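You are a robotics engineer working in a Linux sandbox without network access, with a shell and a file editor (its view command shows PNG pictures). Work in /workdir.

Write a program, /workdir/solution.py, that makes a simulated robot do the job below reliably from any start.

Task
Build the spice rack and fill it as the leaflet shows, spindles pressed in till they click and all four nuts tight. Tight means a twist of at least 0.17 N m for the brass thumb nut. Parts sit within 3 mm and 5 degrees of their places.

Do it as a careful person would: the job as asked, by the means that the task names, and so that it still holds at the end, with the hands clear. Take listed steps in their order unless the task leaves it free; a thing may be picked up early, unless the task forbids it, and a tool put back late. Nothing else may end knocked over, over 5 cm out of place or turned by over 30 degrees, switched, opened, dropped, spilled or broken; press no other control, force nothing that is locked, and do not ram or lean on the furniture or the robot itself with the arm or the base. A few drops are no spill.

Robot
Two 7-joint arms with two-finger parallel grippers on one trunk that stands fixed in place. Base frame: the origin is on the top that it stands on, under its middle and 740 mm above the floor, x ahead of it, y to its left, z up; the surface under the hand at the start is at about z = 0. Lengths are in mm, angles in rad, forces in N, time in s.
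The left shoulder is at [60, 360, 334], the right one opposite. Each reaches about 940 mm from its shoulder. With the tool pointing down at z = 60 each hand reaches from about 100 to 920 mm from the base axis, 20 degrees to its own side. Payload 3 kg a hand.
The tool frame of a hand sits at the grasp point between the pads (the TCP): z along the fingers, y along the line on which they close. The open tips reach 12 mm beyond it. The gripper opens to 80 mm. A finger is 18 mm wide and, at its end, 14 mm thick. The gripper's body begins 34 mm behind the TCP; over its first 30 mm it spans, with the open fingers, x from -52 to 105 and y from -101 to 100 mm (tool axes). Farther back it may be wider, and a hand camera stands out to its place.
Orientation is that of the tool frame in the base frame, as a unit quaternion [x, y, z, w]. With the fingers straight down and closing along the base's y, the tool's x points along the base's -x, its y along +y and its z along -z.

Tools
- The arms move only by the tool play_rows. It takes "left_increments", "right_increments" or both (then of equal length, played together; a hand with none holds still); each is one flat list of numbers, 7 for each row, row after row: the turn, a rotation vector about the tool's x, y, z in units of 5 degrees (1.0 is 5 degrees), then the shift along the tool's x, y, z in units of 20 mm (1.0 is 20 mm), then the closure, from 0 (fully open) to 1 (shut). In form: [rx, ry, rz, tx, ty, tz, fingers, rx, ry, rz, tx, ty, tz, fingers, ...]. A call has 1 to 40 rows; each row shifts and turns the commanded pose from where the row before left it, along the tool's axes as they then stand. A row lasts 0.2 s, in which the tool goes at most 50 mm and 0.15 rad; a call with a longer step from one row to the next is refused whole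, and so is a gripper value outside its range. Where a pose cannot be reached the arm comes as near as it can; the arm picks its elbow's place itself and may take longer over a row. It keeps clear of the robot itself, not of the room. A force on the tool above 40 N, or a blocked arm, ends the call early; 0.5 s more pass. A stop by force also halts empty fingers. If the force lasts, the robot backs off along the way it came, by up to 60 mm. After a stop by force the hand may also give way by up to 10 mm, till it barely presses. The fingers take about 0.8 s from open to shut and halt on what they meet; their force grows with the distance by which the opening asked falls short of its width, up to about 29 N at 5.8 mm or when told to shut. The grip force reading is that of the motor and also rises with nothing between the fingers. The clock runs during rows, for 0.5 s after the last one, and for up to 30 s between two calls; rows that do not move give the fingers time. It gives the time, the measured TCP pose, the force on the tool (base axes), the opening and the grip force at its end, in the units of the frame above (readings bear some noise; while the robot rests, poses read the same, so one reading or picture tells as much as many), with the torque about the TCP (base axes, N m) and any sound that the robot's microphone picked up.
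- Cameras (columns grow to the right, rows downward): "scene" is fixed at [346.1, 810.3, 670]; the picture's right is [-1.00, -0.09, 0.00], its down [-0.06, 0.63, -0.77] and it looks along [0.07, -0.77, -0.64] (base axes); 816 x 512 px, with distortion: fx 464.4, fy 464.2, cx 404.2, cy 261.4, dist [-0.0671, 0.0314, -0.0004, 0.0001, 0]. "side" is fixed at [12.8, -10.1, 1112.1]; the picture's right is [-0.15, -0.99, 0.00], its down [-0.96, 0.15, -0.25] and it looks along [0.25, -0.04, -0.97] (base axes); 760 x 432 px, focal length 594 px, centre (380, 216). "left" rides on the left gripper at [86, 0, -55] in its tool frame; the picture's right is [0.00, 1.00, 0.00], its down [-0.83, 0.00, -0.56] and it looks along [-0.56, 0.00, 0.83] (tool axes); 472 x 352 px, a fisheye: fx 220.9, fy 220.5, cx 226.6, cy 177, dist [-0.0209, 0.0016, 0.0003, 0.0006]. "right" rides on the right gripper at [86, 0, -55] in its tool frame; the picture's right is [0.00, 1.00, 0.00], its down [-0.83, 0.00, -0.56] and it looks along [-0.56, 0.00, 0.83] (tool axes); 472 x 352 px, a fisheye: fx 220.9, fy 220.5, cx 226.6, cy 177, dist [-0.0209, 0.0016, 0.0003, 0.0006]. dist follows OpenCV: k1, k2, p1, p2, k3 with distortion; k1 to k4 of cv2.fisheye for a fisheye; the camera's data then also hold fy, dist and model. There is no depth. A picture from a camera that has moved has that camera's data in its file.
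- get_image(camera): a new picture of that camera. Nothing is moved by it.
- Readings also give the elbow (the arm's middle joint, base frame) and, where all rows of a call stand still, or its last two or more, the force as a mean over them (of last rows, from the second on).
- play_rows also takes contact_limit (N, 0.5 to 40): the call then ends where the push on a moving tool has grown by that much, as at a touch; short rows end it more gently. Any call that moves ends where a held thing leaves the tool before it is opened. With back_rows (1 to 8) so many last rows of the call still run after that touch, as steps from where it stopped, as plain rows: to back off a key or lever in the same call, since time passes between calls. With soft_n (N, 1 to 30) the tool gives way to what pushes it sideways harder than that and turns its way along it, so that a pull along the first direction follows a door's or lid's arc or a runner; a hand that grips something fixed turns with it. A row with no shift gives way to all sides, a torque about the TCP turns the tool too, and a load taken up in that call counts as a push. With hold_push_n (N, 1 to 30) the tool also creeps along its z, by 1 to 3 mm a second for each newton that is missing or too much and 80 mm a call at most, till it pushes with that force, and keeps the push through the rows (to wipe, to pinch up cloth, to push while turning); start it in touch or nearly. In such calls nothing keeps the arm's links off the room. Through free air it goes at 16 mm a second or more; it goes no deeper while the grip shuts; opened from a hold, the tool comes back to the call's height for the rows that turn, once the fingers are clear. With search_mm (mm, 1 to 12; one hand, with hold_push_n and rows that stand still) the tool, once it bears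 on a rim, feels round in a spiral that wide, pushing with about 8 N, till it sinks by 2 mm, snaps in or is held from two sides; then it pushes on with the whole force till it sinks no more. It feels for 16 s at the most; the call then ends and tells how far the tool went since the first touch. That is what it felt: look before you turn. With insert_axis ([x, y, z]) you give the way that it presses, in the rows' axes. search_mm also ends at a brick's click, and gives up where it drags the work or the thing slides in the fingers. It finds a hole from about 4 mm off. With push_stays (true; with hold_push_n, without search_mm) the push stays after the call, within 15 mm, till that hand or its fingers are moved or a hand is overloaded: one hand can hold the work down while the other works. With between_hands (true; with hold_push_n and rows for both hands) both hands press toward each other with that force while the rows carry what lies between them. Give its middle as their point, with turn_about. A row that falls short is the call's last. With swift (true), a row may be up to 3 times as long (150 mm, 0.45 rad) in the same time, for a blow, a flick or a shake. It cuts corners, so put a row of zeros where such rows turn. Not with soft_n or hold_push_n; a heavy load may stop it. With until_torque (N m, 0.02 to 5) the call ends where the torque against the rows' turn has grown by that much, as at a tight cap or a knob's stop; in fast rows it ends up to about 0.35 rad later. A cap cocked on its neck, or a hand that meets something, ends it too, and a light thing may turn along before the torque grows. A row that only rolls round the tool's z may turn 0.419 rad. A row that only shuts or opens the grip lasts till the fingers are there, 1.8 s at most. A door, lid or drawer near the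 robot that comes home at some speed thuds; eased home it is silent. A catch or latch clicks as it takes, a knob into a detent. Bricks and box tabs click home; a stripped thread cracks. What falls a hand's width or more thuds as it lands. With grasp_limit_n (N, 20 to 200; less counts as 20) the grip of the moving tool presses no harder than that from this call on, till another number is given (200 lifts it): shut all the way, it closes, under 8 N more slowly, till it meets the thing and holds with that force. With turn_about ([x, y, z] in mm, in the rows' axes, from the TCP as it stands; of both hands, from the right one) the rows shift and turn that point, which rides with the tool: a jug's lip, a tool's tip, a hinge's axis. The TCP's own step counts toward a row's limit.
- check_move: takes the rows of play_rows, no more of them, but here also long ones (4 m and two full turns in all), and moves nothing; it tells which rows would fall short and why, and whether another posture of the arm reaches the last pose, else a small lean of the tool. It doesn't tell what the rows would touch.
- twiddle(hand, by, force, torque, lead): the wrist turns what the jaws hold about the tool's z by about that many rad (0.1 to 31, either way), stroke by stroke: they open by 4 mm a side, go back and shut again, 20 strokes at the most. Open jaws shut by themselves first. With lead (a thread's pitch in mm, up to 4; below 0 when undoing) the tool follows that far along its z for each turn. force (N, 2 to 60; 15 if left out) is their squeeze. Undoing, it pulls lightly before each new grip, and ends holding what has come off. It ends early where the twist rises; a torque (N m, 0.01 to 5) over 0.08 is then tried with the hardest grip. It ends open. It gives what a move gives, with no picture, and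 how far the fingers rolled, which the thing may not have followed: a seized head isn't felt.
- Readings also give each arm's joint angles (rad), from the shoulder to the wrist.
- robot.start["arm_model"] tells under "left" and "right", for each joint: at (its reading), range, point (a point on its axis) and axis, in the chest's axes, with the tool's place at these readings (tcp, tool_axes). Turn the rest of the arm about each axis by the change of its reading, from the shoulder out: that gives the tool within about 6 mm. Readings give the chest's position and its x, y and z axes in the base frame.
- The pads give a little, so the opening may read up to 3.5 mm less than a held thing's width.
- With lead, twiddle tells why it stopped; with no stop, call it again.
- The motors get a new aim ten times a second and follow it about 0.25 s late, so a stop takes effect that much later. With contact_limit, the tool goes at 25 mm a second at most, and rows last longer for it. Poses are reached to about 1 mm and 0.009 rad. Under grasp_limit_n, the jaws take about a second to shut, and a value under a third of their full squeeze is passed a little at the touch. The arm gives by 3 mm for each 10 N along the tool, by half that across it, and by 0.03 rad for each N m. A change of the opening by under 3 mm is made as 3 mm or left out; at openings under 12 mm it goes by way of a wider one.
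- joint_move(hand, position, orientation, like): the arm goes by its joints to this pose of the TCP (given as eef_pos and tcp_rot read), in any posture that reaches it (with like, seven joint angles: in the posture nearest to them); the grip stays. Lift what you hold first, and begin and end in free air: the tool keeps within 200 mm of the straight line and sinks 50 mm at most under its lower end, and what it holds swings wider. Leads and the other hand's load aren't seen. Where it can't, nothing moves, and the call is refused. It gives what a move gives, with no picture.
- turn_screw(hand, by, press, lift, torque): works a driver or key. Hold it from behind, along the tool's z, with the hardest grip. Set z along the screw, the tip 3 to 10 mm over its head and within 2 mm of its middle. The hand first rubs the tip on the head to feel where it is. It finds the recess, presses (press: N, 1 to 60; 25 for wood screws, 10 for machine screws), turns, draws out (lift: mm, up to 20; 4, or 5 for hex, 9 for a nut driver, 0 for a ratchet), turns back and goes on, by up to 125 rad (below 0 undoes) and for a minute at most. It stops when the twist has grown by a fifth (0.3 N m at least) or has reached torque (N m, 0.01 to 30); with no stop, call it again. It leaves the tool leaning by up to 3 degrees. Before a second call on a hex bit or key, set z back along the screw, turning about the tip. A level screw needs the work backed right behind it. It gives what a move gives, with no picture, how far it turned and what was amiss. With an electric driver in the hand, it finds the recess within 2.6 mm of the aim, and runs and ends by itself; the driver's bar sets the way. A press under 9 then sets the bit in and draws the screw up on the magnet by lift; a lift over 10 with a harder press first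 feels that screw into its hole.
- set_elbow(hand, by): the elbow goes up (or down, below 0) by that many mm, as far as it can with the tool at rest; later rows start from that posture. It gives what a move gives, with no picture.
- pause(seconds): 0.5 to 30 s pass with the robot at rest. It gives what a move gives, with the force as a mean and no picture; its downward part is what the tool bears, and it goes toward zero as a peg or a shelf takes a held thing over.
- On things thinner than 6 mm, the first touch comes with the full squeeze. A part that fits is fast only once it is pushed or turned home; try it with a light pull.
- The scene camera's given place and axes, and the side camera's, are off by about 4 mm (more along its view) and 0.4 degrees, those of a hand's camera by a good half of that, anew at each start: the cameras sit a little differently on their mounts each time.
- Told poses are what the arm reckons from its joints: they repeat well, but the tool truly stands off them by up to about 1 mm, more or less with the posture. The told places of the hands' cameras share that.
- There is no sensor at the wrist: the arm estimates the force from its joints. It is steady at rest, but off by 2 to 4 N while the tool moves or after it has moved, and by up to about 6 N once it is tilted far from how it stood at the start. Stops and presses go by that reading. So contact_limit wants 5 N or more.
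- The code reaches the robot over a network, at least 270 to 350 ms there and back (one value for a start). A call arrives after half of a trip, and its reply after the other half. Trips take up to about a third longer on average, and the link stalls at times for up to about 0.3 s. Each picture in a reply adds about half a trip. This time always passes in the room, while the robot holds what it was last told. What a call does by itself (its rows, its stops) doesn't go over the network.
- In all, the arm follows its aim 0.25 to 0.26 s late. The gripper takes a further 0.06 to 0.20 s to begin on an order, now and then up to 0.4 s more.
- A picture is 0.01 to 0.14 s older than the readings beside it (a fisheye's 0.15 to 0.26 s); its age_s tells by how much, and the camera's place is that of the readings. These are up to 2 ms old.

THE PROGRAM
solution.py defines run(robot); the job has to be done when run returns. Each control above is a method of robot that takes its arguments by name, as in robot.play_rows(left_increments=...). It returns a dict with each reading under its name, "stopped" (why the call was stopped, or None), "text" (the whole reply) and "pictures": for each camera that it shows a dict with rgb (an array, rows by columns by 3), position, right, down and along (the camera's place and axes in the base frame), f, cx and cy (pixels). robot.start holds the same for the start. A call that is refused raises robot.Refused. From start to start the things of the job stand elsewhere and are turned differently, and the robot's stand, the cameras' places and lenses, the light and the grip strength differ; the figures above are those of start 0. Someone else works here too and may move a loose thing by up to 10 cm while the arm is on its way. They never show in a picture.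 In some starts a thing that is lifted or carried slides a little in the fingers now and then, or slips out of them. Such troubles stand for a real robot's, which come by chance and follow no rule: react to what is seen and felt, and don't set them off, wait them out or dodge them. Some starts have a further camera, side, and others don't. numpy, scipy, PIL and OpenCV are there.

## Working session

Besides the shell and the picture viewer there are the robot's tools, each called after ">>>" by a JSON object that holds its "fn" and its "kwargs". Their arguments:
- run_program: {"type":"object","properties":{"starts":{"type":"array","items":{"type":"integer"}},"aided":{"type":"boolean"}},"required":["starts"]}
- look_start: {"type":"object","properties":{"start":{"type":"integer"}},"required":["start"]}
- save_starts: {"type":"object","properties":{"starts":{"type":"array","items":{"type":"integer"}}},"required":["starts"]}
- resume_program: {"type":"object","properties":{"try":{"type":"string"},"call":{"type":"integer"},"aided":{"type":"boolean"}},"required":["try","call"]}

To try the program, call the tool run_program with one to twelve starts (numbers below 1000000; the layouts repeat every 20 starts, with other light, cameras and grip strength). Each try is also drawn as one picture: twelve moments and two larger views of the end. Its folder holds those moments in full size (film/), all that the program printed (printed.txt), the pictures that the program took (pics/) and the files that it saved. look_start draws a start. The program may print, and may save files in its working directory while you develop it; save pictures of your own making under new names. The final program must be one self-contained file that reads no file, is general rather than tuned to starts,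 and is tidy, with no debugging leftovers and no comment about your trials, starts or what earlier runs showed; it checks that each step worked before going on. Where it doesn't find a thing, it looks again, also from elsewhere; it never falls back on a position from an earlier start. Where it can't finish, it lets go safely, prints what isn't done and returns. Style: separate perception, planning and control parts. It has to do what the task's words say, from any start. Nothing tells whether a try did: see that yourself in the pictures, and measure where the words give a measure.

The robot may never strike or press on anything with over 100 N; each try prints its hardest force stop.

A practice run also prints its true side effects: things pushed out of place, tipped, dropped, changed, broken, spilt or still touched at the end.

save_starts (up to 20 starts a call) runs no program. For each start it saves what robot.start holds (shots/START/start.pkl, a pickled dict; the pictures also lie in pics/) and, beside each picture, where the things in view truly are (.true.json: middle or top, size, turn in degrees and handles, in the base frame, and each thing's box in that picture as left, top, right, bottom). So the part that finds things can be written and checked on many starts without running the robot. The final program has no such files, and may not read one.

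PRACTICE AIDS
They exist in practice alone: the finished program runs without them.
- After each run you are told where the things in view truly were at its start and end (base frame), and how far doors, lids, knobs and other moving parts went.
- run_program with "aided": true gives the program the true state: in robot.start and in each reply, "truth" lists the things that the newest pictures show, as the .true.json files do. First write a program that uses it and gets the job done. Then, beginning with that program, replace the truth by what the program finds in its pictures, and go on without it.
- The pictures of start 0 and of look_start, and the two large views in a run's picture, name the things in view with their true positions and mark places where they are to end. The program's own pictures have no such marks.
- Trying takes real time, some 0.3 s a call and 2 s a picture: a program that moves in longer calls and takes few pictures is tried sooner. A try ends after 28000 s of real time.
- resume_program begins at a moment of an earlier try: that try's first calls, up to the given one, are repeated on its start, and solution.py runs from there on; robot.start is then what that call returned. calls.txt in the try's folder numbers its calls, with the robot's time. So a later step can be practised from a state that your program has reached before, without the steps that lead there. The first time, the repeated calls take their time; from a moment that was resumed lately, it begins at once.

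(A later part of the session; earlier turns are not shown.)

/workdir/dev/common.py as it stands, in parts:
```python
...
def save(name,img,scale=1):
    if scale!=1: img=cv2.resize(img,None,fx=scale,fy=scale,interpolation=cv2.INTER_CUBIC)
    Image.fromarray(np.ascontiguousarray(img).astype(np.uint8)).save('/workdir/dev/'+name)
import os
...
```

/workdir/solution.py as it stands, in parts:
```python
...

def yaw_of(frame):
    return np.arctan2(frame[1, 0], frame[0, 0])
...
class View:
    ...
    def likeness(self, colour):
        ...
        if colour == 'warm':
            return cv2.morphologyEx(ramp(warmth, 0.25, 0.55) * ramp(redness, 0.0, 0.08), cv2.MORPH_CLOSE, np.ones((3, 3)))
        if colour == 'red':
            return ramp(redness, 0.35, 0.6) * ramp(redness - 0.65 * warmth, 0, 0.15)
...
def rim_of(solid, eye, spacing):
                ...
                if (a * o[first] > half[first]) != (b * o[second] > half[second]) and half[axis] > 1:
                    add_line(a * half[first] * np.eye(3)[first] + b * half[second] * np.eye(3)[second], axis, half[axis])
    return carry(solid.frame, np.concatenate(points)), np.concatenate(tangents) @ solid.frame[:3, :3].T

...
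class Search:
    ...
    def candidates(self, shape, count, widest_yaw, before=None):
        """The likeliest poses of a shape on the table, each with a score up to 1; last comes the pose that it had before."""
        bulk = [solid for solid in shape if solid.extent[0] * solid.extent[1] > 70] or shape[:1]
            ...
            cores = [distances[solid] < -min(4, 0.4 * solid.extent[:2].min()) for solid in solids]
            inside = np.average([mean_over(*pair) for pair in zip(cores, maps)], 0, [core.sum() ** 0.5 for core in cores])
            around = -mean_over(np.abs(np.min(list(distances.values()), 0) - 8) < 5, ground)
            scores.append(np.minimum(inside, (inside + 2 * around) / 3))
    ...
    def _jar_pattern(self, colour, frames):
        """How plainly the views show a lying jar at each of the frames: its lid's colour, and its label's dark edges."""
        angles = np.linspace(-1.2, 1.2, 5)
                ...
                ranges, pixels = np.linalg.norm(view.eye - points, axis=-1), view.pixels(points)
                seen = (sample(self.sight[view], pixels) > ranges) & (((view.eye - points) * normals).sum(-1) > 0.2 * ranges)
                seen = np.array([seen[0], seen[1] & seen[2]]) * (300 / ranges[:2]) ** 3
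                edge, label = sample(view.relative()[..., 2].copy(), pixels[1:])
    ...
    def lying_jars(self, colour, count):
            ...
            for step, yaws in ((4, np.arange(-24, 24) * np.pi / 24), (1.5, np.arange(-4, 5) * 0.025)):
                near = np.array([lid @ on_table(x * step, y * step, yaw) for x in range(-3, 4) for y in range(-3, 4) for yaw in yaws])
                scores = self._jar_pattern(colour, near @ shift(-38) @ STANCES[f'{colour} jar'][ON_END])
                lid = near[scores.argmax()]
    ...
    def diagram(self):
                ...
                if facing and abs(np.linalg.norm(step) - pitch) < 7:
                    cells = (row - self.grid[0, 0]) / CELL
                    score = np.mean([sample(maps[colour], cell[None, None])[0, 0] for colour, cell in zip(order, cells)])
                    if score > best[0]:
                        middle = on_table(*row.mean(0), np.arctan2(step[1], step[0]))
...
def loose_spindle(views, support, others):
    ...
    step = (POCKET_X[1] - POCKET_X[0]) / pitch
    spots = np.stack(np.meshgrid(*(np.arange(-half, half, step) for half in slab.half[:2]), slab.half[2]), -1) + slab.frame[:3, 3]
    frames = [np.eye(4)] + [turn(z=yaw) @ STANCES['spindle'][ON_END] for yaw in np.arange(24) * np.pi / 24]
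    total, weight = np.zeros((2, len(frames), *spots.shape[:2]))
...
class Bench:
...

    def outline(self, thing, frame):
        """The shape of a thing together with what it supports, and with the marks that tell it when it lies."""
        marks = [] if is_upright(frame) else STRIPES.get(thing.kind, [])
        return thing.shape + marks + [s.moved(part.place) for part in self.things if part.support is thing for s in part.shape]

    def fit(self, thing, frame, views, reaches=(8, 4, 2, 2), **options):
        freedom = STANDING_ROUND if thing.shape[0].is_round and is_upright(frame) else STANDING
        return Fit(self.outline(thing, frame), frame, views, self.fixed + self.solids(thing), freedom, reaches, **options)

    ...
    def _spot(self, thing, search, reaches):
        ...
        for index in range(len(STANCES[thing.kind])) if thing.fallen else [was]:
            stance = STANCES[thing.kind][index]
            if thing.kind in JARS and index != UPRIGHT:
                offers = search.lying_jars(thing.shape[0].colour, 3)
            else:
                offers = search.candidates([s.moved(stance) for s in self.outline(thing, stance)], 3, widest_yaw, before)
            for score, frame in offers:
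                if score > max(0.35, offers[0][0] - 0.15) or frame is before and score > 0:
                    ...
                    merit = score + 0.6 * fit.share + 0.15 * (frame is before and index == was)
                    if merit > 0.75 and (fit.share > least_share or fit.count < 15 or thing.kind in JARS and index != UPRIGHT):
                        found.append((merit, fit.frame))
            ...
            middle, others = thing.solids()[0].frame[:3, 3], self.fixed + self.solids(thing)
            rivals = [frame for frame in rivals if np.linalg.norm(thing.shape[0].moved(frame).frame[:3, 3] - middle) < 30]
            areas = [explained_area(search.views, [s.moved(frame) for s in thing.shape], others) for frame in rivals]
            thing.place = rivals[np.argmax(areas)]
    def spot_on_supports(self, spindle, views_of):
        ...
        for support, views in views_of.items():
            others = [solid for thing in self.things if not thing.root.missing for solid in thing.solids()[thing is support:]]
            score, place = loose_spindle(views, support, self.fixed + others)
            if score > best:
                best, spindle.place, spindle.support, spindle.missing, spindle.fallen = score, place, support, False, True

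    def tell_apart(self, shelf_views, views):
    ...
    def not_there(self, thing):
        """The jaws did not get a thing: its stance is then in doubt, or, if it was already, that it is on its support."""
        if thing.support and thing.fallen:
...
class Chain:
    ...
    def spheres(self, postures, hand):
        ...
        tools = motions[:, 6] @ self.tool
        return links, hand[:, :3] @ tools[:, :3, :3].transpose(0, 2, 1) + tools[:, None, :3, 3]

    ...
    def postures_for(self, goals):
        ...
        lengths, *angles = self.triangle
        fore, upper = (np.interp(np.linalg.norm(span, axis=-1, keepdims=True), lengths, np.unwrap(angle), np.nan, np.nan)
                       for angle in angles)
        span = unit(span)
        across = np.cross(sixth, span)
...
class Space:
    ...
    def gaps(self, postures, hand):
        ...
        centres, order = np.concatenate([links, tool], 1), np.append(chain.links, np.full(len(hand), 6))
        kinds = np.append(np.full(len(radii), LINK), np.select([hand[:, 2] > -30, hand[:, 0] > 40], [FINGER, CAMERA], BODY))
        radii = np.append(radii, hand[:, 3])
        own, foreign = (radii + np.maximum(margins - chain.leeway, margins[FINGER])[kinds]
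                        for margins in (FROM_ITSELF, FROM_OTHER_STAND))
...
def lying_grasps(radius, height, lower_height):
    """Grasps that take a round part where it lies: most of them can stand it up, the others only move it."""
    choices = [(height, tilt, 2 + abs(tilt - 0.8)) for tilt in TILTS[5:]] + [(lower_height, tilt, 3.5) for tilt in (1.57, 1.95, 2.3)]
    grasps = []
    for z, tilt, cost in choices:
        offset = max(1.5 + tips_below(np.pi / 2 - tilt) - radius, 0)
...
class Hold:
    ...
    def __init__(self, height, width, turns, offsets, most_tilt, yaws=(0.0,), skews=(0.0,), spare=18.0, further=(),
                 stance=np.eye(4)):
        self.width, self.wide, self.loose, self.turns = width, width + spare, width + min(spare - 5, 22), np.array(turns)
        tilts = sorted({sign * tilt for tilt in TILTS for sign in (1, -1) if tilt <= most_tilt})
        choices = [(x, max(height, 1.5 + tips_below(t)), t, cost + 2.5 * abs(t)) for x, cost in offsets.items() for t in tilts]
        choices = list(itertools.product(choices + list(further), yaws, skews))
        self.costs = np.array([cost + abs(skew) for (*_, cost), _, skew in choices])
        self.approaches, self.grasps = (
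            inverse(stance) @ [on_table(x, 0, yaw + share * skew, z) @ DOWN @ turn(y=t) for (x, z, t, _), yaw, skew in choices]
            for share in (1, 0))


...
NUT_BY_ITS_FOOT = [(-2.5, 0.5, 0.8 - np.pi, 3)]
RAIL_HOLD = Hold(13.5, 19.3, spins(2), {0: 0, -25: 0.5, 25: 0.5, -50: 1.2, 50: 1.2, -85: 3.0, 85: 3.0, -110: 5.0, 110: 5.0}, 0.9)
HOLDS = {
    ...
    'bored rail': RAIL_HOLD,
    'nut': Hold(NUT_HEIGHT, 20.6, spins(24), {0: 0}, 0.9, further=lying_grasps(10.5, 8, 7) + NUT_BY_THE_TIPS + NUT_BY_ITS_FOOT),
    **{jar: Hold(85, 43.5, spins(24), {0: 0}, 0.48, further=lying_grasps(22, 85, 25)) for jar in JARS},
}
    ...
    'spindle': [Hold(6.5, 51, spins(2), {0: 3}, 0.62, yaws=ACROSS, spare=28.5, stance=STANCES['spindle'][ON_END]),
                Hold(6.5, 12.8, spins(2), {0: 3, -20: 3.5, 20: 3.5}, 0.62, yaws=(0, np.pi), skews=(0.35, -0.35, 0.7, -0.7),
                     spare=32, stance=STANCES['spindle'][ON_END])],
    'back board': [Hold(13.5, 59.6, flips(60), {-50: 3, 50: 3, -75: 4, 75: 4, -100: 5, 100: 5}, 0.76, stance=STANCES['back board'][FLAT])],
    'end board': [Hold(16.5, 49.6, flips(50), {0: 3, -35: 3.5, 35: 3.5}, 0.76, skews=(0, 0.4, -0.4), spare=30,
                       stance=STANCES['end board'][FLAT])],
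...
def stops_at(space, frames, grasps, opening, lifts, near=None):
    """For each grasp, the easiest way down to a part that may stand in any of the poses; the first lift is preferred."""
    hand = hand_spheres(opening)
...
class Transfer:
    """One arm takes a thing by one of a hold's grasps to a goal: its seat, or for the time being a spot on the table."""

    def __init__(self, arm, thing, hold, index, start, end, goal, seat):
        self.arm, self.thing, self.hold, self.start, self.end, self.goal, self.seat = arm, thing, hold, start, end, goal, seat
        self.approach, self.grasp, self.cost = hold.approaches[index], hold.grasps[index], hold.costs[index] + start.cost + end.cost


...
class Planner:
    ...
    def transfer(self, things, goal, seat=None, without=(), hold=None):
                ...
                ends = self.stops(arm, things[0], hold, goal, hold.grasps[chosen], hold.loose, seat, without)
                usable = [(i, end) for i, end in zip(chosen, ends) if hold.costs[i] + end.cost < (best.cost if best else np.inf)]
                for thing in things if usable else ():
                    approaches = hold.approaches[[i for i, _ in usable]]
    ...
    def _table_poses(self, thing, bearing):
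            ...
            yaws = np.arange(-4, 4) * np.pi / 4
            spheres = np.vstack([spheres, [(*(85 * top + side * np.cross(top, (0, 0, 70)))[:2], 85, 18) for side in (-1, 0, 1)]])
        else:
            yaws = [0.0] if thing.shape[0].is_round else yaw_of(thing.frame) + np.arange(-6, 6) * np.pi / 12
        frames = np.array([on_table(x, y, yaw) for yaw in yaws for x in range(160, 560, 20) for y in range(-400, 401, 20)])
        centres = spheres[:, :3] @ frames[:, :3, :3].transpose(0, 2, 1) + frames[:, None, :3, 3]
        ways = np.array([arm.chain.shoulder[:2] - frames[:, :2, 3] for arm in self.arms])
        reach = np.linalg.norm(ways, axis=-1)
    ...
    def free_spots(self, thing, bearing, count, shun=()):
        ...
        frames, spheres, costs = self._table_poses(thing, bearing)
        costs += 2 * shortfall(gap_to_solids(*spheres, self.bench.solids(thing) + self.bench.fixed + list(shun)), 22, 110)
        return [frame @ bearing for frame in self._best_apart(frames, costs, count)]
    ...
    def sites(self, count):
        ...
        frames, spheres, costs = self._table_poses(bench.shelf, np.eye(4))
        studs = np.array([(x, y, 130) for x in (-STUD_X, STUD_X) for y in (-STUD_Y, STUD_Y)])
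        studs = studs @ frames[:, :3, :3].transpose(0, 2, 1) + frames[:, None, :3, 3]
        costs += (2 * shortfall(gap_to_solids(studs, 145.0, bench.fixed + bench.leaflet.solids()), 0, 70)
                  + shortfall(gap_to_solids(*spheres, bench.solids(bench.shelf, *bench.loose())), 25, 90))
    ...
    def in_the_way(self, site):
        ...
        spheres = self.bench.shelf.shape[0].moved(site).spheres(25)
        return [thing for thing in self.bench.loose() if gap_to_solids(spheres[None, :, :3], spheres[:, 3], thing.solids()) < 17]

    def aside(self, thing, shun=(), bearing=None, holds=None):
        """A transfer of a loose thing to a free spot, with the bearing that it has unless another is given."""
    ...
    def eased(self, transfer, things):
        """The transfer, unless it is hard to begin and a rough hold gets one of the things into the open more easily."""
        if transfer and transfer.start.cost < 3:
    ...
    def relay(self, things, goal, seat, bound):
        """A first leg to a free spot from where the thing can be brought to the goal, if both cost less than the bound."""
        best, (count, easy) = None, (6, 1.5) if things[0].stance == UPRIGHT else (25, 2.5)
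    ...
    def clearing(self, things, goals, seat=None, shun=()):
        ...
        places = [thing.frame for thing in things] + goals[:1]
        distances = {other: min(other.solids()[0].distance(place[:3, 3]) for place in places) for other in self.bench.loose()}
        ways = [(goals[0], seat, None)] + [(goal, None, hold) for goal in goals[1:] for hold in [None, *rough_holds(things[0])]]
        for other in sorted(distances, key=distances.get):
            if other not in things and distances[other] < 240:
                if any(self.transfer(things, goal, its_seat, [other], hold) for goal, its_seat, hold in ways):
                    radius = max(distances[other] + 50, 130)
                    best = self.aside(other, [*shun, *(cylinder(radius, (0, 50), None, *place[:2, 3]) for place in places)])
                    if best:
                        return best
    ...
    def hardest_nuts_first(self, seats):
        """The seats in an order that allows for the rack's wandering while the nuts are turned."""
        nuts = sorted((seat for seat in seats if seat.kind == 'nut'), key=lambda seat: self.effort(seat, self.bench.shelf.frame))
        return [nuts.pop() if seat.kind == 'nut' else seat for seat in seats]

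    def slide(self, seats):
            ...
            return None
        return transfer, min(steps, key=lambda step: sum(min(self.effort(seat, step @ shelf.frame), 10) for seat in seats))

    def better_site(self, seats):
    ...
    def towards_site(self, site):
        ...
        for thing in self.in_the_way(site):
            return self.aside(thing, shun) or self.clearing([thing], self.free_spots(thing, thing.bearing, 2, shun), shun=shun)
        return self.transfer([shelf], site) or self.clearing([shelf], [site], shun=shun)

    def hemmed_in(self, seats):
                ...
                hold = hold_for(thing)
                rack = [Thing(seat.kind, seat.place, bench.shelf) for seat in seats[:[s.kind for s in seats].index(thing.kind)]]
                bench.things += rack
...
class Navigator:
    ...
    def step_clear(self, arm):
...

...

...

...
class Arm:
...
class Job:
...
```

```bash
cd /workdir && cat > dev/replay.py <<'E'
"replays a logged run against solution.py; the calls must be the same"
import sys,os,runpy,numpy as np
sys.path.insert(0,'/workdir/dev')
from common import log
st,it=log(sys.argv[1]); prog=runpy.run_path(sys.argv[2] if len(sys.argv)>2 else '/workdir/solution.py')
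class Done(BaseException): pass
class R:
    start=st; i=0; bad=None
    class Refused(Exception): pass
    def __getattr__(s,name):
        def f(**k):
            if R.bad: raise Done
            n,kk,r=it[R.i]; R.i+=1
            same=n==name and k.keys()==kk.keys() and all(k[a]==kk[a] if isinstance(k[a],str) else np.shape(k[a])==np.shape(kk[a]) and np.allclose(k[a],kk[a],atol=2e-3) for a in k)
            if not same: R.bad=f'{R.i} {n} vs {name}'; raise Done
            if isinstance(r,str): raise R.Refused(r)
            return r
        return f
try: prog['run'](R())
except Done: pass
print(sys.argv[1],'diverged at '+R.bad if R.bad else f'same, {R.i} of {len(it)} calls')
E
python3 - <<'E'
import sys,re; sys.path.insert(0,'/workdir/dev')
from ed import *
sub('a_','''def yaw_of(frame):''','''def carry_each(frames, points):
    """The same points of each of many frames, given in their parent frame."""
    return points @ frames[:, :3, :3].transpose(0, 2, 1) + frames[:, None, :3, 3]


def yaw_of(frame):''')
sub('d_',"hand[:, :3] @ tools[:, :3, :3].transpose(0, 2, 1) + tools[:, None, :3, 3]","carry_each(tools, hand[:, :3])")
sub('e_',"hand[:, :3] @ tools[:, :3, :3].transpose(0, 2, 1) + tools[:, None, :3, 3]","carry_each(tools, hand[:, :3])")
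sub('f_',"spheres[:, :3] @ frames[:, :3, :3].transpose(0, 2, 1) + frames[:, None, :3, 3]","carry_each(frames, spheres[:, :3])")
sub('f_',"""        studs = np.array([(x, y, 130) for x in (-STUD_X, STUD_X) for y in (-STUD_Y, STUD_Y)])
        studs = studs @ frames[:, :3, :3].transpose(0, 2, 1) + frames[:, None, :3, 3]
""","""        studs = carry_each(frames, np.array([(x, y, 130) for x in (-STUD_X, STUD_X) for y in (-STUD_Y, STUD_Y)]))
""")
sub('f_',"load[:, :3] @ tools[:, :3, :3].transpose(0, 2, 1) + tools[:, None, :3, 3]","carry_each(tools, load[:, :3])")
sub('c2',"self.fixed + self.solids(","self.surroundings(",0)
sub('c2','''    def outline(self, thing, frame):''','''    def surroundings(self, *without):
        """The same solids, and those of the robot's base."""
        return self.fixed + self.solids(*without)

    def outline(self, thing, frame):''')
sub('f_',"self.bench.solids(thing) + self.bench.fixed","self.bench.surroundings(thing)",2)
sub('c0',"""            return cv2.morphologyEx(ramp(warmth, 0.25, 0.55) * ramp(redness, 0.0, 0.08), cv2.MORPH_CLOSE, np.ones((3, 3)))
""","""            warm = ramp(warmth, 0.25, 0.55) * ramp(redness, 0.0, 0.08)
            return cv2.morphologyEx(warm, cv2.MORPH_CLOSE, np.ones((3, 3)))
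""")
sub('c1',"""                    add_line(a * half[first] * np.eye(3)[first] + b * half[second] * np.eye(3)[second], axis, half[axis])
""","""                    add_line(half * (a * np.eye(3)[first] + b * np.eye(3)[second]), axis, half[axis])
""")
sub('c2','''The likeliest poses of a shape on the table, each with a score up to 1; last comes the pose that it had before.''','''The likeliest poses of a shape on the table, and last the one it had before, each with a score up to 1.''')
sub('c2',"""            inside = np.average([mean_over(*pair) for pair in zip(cores, maps)], 0, [core.sum() ** 0.5 for core in cores])
""","""            inside = np.average(list(map(mean_over, cores, maps)), 0, [core.sum() ** 0.5 for core in cores])
""")
sub('c2',"How plainly the views show a lying jar at each of the frames: its lid's colour, and its label's dark edges.","How plainly the views show a lying jar at each frame: its lid's colour, and its label's dark edges.")
sub('c2',"""                seen = (sample(self.sight[view], pixels) > ranges) & (((view.eye - points) * normals).sum(-1) > 0.2 * ranges)
""","""                facing = ((view.eye - points) * normals).sum(-1) > 0.2 * ranges
                seen = facing & (sample(self.sight[view], pixels) > ranges)
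""")
sub('c2',"""                near = np.array([lid @ on_table(x * step, y * step, yaw) for x in range(-3, 4) for y in range(-3, 4) for yaw in yaws])
""","""                steps = step * np.arange(-3, 4)
                near = np.array([lid @ on_table(*offset) for offset in itertools.product(steps, steps, yaws)])
""")
sub('c2',"""                    cells = (row - self.grid[0, 0]) / CELL
                    score = np.mean([sample(maps[colour], cell[None, None])[0, 0] for colour, cell in zip(order, cells)])
""","""                    cells = (row[:, None, None] - self.grid[0, 0]) / CELL
                    score = np.mean([sample(maps[colour], cell)[0, 0] for colour, cell in zip(order, cells)])
""")
sub('c2',"""    spots = np.stack(np.meshgrid(*(np.arange(-half, half, step) for half in slab.half[:2]), slab.half[2]), -1) + slab.frame[:3, 3]
""","""    grid = np.meshgrid(*(np.arange(-half, half, step) for half in slab.half[:2]), slab.half[2])
    spots = np.stack(grid, -1) + slab.frame[:3, 3]
""")
sub('c2',"""        return thing.shape + marks + [s.moved(part.place) for part in self.things if part.support is thing for s in part.shape]
""","""        borne = [solid.moved(part.place) for part in self.things if part.support is thing for solid in part.shape]
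        return thing.shape + marks + borne
""")
sub('c2',"""                offers = search.candidates([s.moved(stance) for s in self.outline(thing, stance)], 3, widest_yaw, before)
""","""                shape = [solid.moved(stance) for solid in self.outline(thing, stance)]
                offers = search.candidates(shape, 3, widest_yaw, before)
""")
sub('c2',"""            stance = STANCES[thing.kind][index]
            if thing.kind in JARS and index != UPRIGHT:
""","""            stance, lying_jar = STANCES[thing.kind][index], thing.kind in JARS and index != UPRIGHT
            if lying_jar:
""")
sub('c2',"fit.count < 15 or thing.kind in JARS and index != UPRIGHT):","fit.count < 15 or lying_jar):")
sub('c2',"""            rivals = [frame for frame in rivals if np.linalg.norm(thing.shape[0].moved(frame).frame[:3, 3] - middle) < 30]
""","""            rivals = [frame for frame in rivals if np.linalg.norm((frame @ thing.shape[0].frame)[:3, 3] - middle) < 30]
""")
sub('c2',"""            others = [solid for thing in self.things if not thing.root.missing for solid in thing.solids()[thing is support:]]
""","""            others = [solid for thing in self.things if not thing.root.missing
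                      for solid in thing.solids()[thing is support:]]
""")
sub('c2',"""                best, spindle.place, spindle.support, spindle.missing, spindle.fallen = score, place, support, False, True
""","""                best, spindle.place, spindle.support = score, place, support
                spindle.missing, spindle.fallen = False, True
""")
sub('c2',"""        groove = darkness(shelf_views, self.shelf.frame, side, np.multiply(side, (1, -1, 1)), self.surroundings(self.shelf))
""","""        other_side = np.multiply(side, (1, -1, 1))
        groove = darkness(shelf_views, self.shelf.frame, side, other_side, self.surroundings(self.shelf))
""")
sub('c2',"""            fit = Fit(thing.shape, thing.frame, views, self.surroundings(thing), (6, 0.7, 0, 0, 0, 0.5), pivot=thing.frame)
""","""            along_slot = (6, 0.7, 0, 0, 0, 0.5)
            fit = Fit(thing.shape, thing.frame, views, self.surroundings(thing), along_slot, pivot=thing.frame)
""")
sub('c2',"The jaws did not get a thing: its stance is then in doubt, or, if it was already, that it is on its support.","The jaws missed a thing: its stance is then in doubt, or, if it was already, that it is on its support.")
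sub('d_',"""        fore, upper = (np.interp(np.linalg.norm(span, axis=-1, keepdims=True), lengths, np.unwrap(angle), np.nan, np.nan)
                       for angle in angles)
""","""        length = np.linalg.norm(span, axis=-1, keepdims=True)
        fore, upper = (np.interp(length, lengths, np.unwrap(angle), np.nan, np.nan) for angle in angles)
""")
sub('e_',"""        kinds = np.append(np.full(len(radii), LINK), np.select([hand[:, 2] > -30, hand[:, 0] > 40], [FINGER, CAMERA], BODY))
""","""        kinds = np.append(np.full(len(radii), LINK),
                          np.select([hand[:, 2] > -30, hand[:, 0] > 40], [FINGER, CAMERA], BODY))
""")
sub('f_',"""for tilt in TILTS[5:]] + [(lower_height, tilt, 3.5) for tilt in (1.57, 1.95, 2.3)]
""","""for tilt in TILTS[5:]]
    choices += [(lower_height, tilt, 3.5) for tilt in (1.57, 1.95, 2.3)]
""")
sub('f_',"""        self.width, self.wide, self.loose, self.turns = width, width + spare, width + min(spare - 5, 22), np.array(turns)
""","""        self.width, self.wide, self.loose = width, width + spare, width + min(spare - 5, 22)
        self.turns = np.array(turns)
""")
sub('f_',"""        choices = [(x, max(height, 1.5 + tips_below(t)), t, cost + 2.5 * abs(t)) for x, cost in offsets.items() for t in tilts]
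""","""        choices = [(x, max(height, 1.5 + tips_below(t)), t, cost + 2.5 * abs(t))
                   for x, cost in offsets.items() for t in tilts]
""")
sub('f_',"""            inverse(stance) @ [on_table(x, 0, yaw + share * skew, z) @ DOWN @ turn(y=t) for (x, z, t, _), yaw, skew in choices]
""","""            inverse(stance) @ [on_table(x, 0, yaw + share * skew, z) @ DOWN @ turn(y=t)
                               for (x, z, t, _), yaw, skew in choices]
""")
sub('f_',"{0: 0, -25: 0.5, 25: 0.5, -50: 1.2, 50: 1.2, -85: 3.0, 85: 3.0, -110: 5.0, 110: 5.0}","{0: 0, -25: 0.5, 25: 0.5, -50: 1.2, 50: 1.2, -85: 3, 85: 3, -110: 5, 110: 5}")
sub('f_',"""0.9, further=lying_grasps(10.5, 8, 7) + NUT""","""0.9,
                further=lying_grasps(10.5, 8, 7) + NUT""")
sub('f_',"""yaws=(0, np.pi), skews=(0.35, -0.35, 0.7, -0.7),
                     spare=32,""","""yaws=(0, np.pi),
                     skews=(0.35, -0.35, 0.7, -0.7), spare=32,""")
sub('f_',"""100: 5}, 0.76, stance=STANCES['back board'][FLAT])],""","""100: 5}, 0.76,
                        stance=STANCES['back board'][FLAT])],""")
sub('f_',"For each grasp, the easiest way down to a part that may stand in any of the poses; the first lift is preferred.","For each grasp, the easiest way down to a part in any of the poses, by the first of the lifts if it may be.")
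sub('f_',"One arm takes a thing by one of a hold's grasps to a goal: its seat, or for the time being a spot on the table.","One arm takes a thing by one of a hold's grasps to a goal: its seat, or for now a spot on the table.")
sub('f_',"""        self.arm, self.thing, self.hold, self.start, self.end, self.goal, self.seat = arm, thing, hold, start, end, goal, seat
        self.approach, self.grasp, self.cost = hold.approaches[index], hold.grasps[index], hold.costs[index] + start.cost + end.cost
""","""        self.arm, self.thing, self.hold, self.goal, self.seat = arm, thing, hold, goal, seat
        self.approach, self.grasp = hold.approaches[index], hold.grasps[index]
        self.start, self.end, self.cost = start, end, hold.costs[index] + start.cost + end.cost
""")
sub('f_',"""                usable = [(i, end) for i, end in zip(chosen, ends) if hold.costs[i] + end.cost < (best.cost if best else np.inf)]
""","""                bound = best.cost if best else np.inf
                usable = [(i, end) for i, end in zip(chosen, ends) if hold.costs[i] + end.cost < bound]
""")
sub('f_',"""            spheres = np.vstack([spheres, [(*(85 * top + side * np.cross(top, (0, 0, 70)))[:2], 85, 18) for side in (-1, 0, 1)]])
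""","""            hand = [(*(85 * top + side * np.cross(top, (0, 0, 70)))[:2], 85, 18) for side in (-1, 0, 1)]
            spheres = np.vstack([spheres, hand])
""")
sub('f_',"""        frames = np.array([on_table(x, y, yaw) for yaw in yaws for x in range(160, 560, 20) for y in range(-400, 401, 20)])
""","""        frames = np.array([on_table(x, y, yaw) for yaw in yaws
                           for x in range(160, 560, 20) for y in range(-400, 401, 20)])
""")
sub('f_',"""        return [thing for thing in self.bench.loose() if gap_to_solids(spheres[None, :, :3], spheres[:, 3], thing.solids()) < 17]
""","""        return [thing for thing in self.bench.loose()
                if gap_to_solids(spheres[None, :, :3], spheres[:, 3], thing.solids()) < 17]
""")
sub('f_',"The transfer, unless it is hard to begin and a rough hold gets one of the things into the open more easily.","The transfer, unless it is hard to begin and a rough hold gets one of the things clear more easily.")
sub('f_',"A first leg to a free spot from where the thing can be brought to the goal, if both cost less than the bound.","A first leg to a free spot from where a second leads to the goal, if the two cost less than the bound.")
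sub('f_',"""        distances = {other: min(other.solids()[0].distance(place[:3, 3]) for place in places) for other in self.bench.loose()}
        ways = [(goals[0], seat, None)] + [(goal, None, hold) for goal in goals[1:] for hold in [None, *rough_holds(things[0])]]
""","""        distances = {other: min(other.solids()[0].distance(place[:3, 3]) for place in places)
                     for other in self.bench.loose()}
        ways = [(goals[0], seat, None)]
        ways += [(goal, None, hold) for goal in goals[1:] for hold in [None, *rough_holds(things[0])]]
""")
sub('f_',"""                    best = self.aside(other, [*shun, *(cylinder(radius, (0, 50), None, *place[:2, 3]) for place in places)])
""","""                    kept_free = [cylinder(radius, (0, 50), None, *place[:2, 3]) for place in places]
                    best = self.aside(other, [*shun, *kept_free])
""")
sub('f_',"""        nuts = sorted((seat for seat in seats if seat.kind == 'nut'), key=lambda seat: self.effort(seat, self.bench.shelf.frame))
""","""        nuts = [seat for seat in seats if seat.kind == 'nut']
        nuts.sort(key=lambda seat: self.effort(seat, self.bench.shelf.frame))
""")
sub('f_',"""        return transfer, min(steps, key=lambda step: sum(min(self.effort(seat, step @ shelf.frame), 10) for seat in seats))
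""","""        totals = [sum(min(self.effort(seat, step @ shelf.frame), 10) for seat in seats) for step in steps]
        return transfer, steps[np.argmin(totals)]
""")
sub('f_',"""            return self.aside(thing, shun) or self.clearing([thing], self.free_spots(thing, thing.bearing, 2, shun), shun=shun)
""","""            return (self.aside(thing, shun)
                    or self.clearing([thing], self.free_spots(thing, thing.bearing, 2, shun), shun=shun))
""")
sub('f_',"""                rack = [Thing(seat.kind, seat.place, bench.shelf) for seat in seats[:[s.kind for s in seats].index(thing.kind)]]
""","""                earlier = seats[:[seat.kind for seat in seats].index(thing.kind)]
                rack = [Thing(seat.kind, seat.place, bench.shelf) for seat in earlier]
""")
sub('f_',"A pose beside the tool's that takes its load farther from the robot's own base; None if there is no need or way.","A pose beside the tool's that takes its load farther from the robot's base, if there is need and a way.")
sub('f_',"""            usable &= reached & np.isfinite(space.strain(postures, hand)) & (space.hand_gaps(raised(tools, height), hand) > 8)
""","""            usable &= reached & np.isfinite(space.strain(postures, hand))
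            usable &= space.hand_gaps(raised(tools, height), hand) > 8
""")
sub('f_',"""@ DOWN @ turn(y=tilt)] for x, y, tilt in choices]
""","""@ DOWN @ turn(y=tilt)]
                 for x, y, tilt in choices]
""")
sub('f_',"""        costs = strains + self._ease(space, rounds.reshape(-1, 7), hand).reshape(-1, 4).max(1) + np.abs(choices) @ (0.01, 0.01, 2)
""","""        costs = (strains + self._ease(space, rounds.reshape(-1, 7), hand).reshape(-1, 4).max(1)
                 + np.abs(choices) @ (0.01, 0.01, 2))
""")
sub('f_',"""np.linalg.norm(target - eye) - 30 for eye in eyes]
""","""np.linalg.norm(target - eye) - 30
                  for eye in eyes]
""")
sub('f_',"""                 + 0.15 * posture_distance(postures, arm.posture) + 1.5 * np.array(hidden) + np.where(reached, 0, np.inf))
""","""                 + 0.15 * posture_distance(postures, arm.posture) + 1.5 * np.array(hidden))
        costs[~reached] = np.inf
""")
sub('g_',"""                if options and reply['stopped'] and not any(word in reply['stopped'] for word in ('held thing', 'blocked')):
""","""                reason = reply['stopped']
                if options and reason and 'held thing' not in reason and 'blocked' not in reason:
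""")
sub('h_',"""        if touched or thing.kind == 'spindle' and thing.stance != UPRIGHT and arm.line(raised(tool, -5), 1.2, contact_limit=6):
""","""        lies_low = thing.kind == 'spindle' and thing.stance != UPRIGHT
        if touched or lies_low and arm.line(raised(tool, -5), 1.2, contact_limit=6):
""")
sub('h_',"""        thing.place = shift(miss[0, 3], 0, miss[2, 3]) @ turn(y=rotation_vector(miss[:3, :3])[1]) @ inverse(transfer.grasp)
""","""        uncentred = shift(miss[0, 3], 0, miss[2, 3]) @ turn(y=rotation_vector(miss[:3, :3])[1])
        thing.place = uncentred @ inverse(transfer.grasp)
""")
sub('h_',"Lets go of a rail that stands on its edge, and pushes it over with shut jaws so that its groove faces down.","Lets go of a rail that stands on its edge, and pushes it over by its top so that its groove faces down.")
sub('h_',"Puts the load into its seat and makes it fast there; a part that will not go in is put by, to be taken anew.","Puts the load into its seat and makes it fast; a part that will not go in is put by, to be taken anew.")
sub('h_',"""            stopped, angle = arm.twiddle(min(2 * np.pi * left / THREAD_LEAD + 6, 16.0), RUN_DOWN_TORQUE, lead=THREAD_LEAD)
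""","""            by = min(2 * np.pi * left / THREAD_LEAD + 6, 16.0)
            stopped, angle = arm.twiddle(by, RUN_DOWN_TORQUE, lead=THREAD_LEAD)
""")
E
dev/build.sh; python3 dev/final.py; awk 'length>120 {print FNR ":" $0}' solution.py
(OMP_NUM_THREADS=1 python3 dev/replay.py 045_start179 & OMP_NUM_THREADS=1 python3 dev/replay.py 045_start182; OMP_NUM_THREADS=1 python3 dev/replay.py 045_start167; wait)
```

```text
unused def run
undefined set()
2648 lines; over 130: [] ; over 120: 1
1415:RAIL_HOLD = Hold(13.5, 19.3, spins(2), {0: 0, -25: 0.5, 25: 0.5, -50: 1.2, 50: 1.2, -85: 3, 85: 3, -110: 5, 110: 5}, 0.9)
The rack is built and filled.
045_start182 same, 629 of 629 calls
The rack is built and filled.
045_start167 same, 595 of 595 calls
The rack is built and filled.
045_start179 same, 850 of 850 calls
```

```bash
cd /workdir && python3 - <<'E'
import sys; sys.path.insert(0,'/workdir/dev')
from ed import *
sub('f_',"RAIL_HOLD = Hold(13.5, 19.3, spins(2), {0: 0, -25: 0.5, 25: 0.5, -50: 1.2, 50: 1.2, -85: 3, 85: 3, -110: 5, 110: 5}, 0.9)",
"RAIL_OFFSETS = {0: 0, -25: 0.5, 25: 0.5, -50: 1.2, 50: 1.2, -85: 3.0, 85: 3.0, -110: 5.0, 110: 5.0}\nRAIL_HOLD = Hold(13.5, 19.3, spins(2), RAIL_OFFSETS, 0.9)")
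E
cp -r src bak/src_046; dev/build.sh devlog
```

```text
(no output)
```

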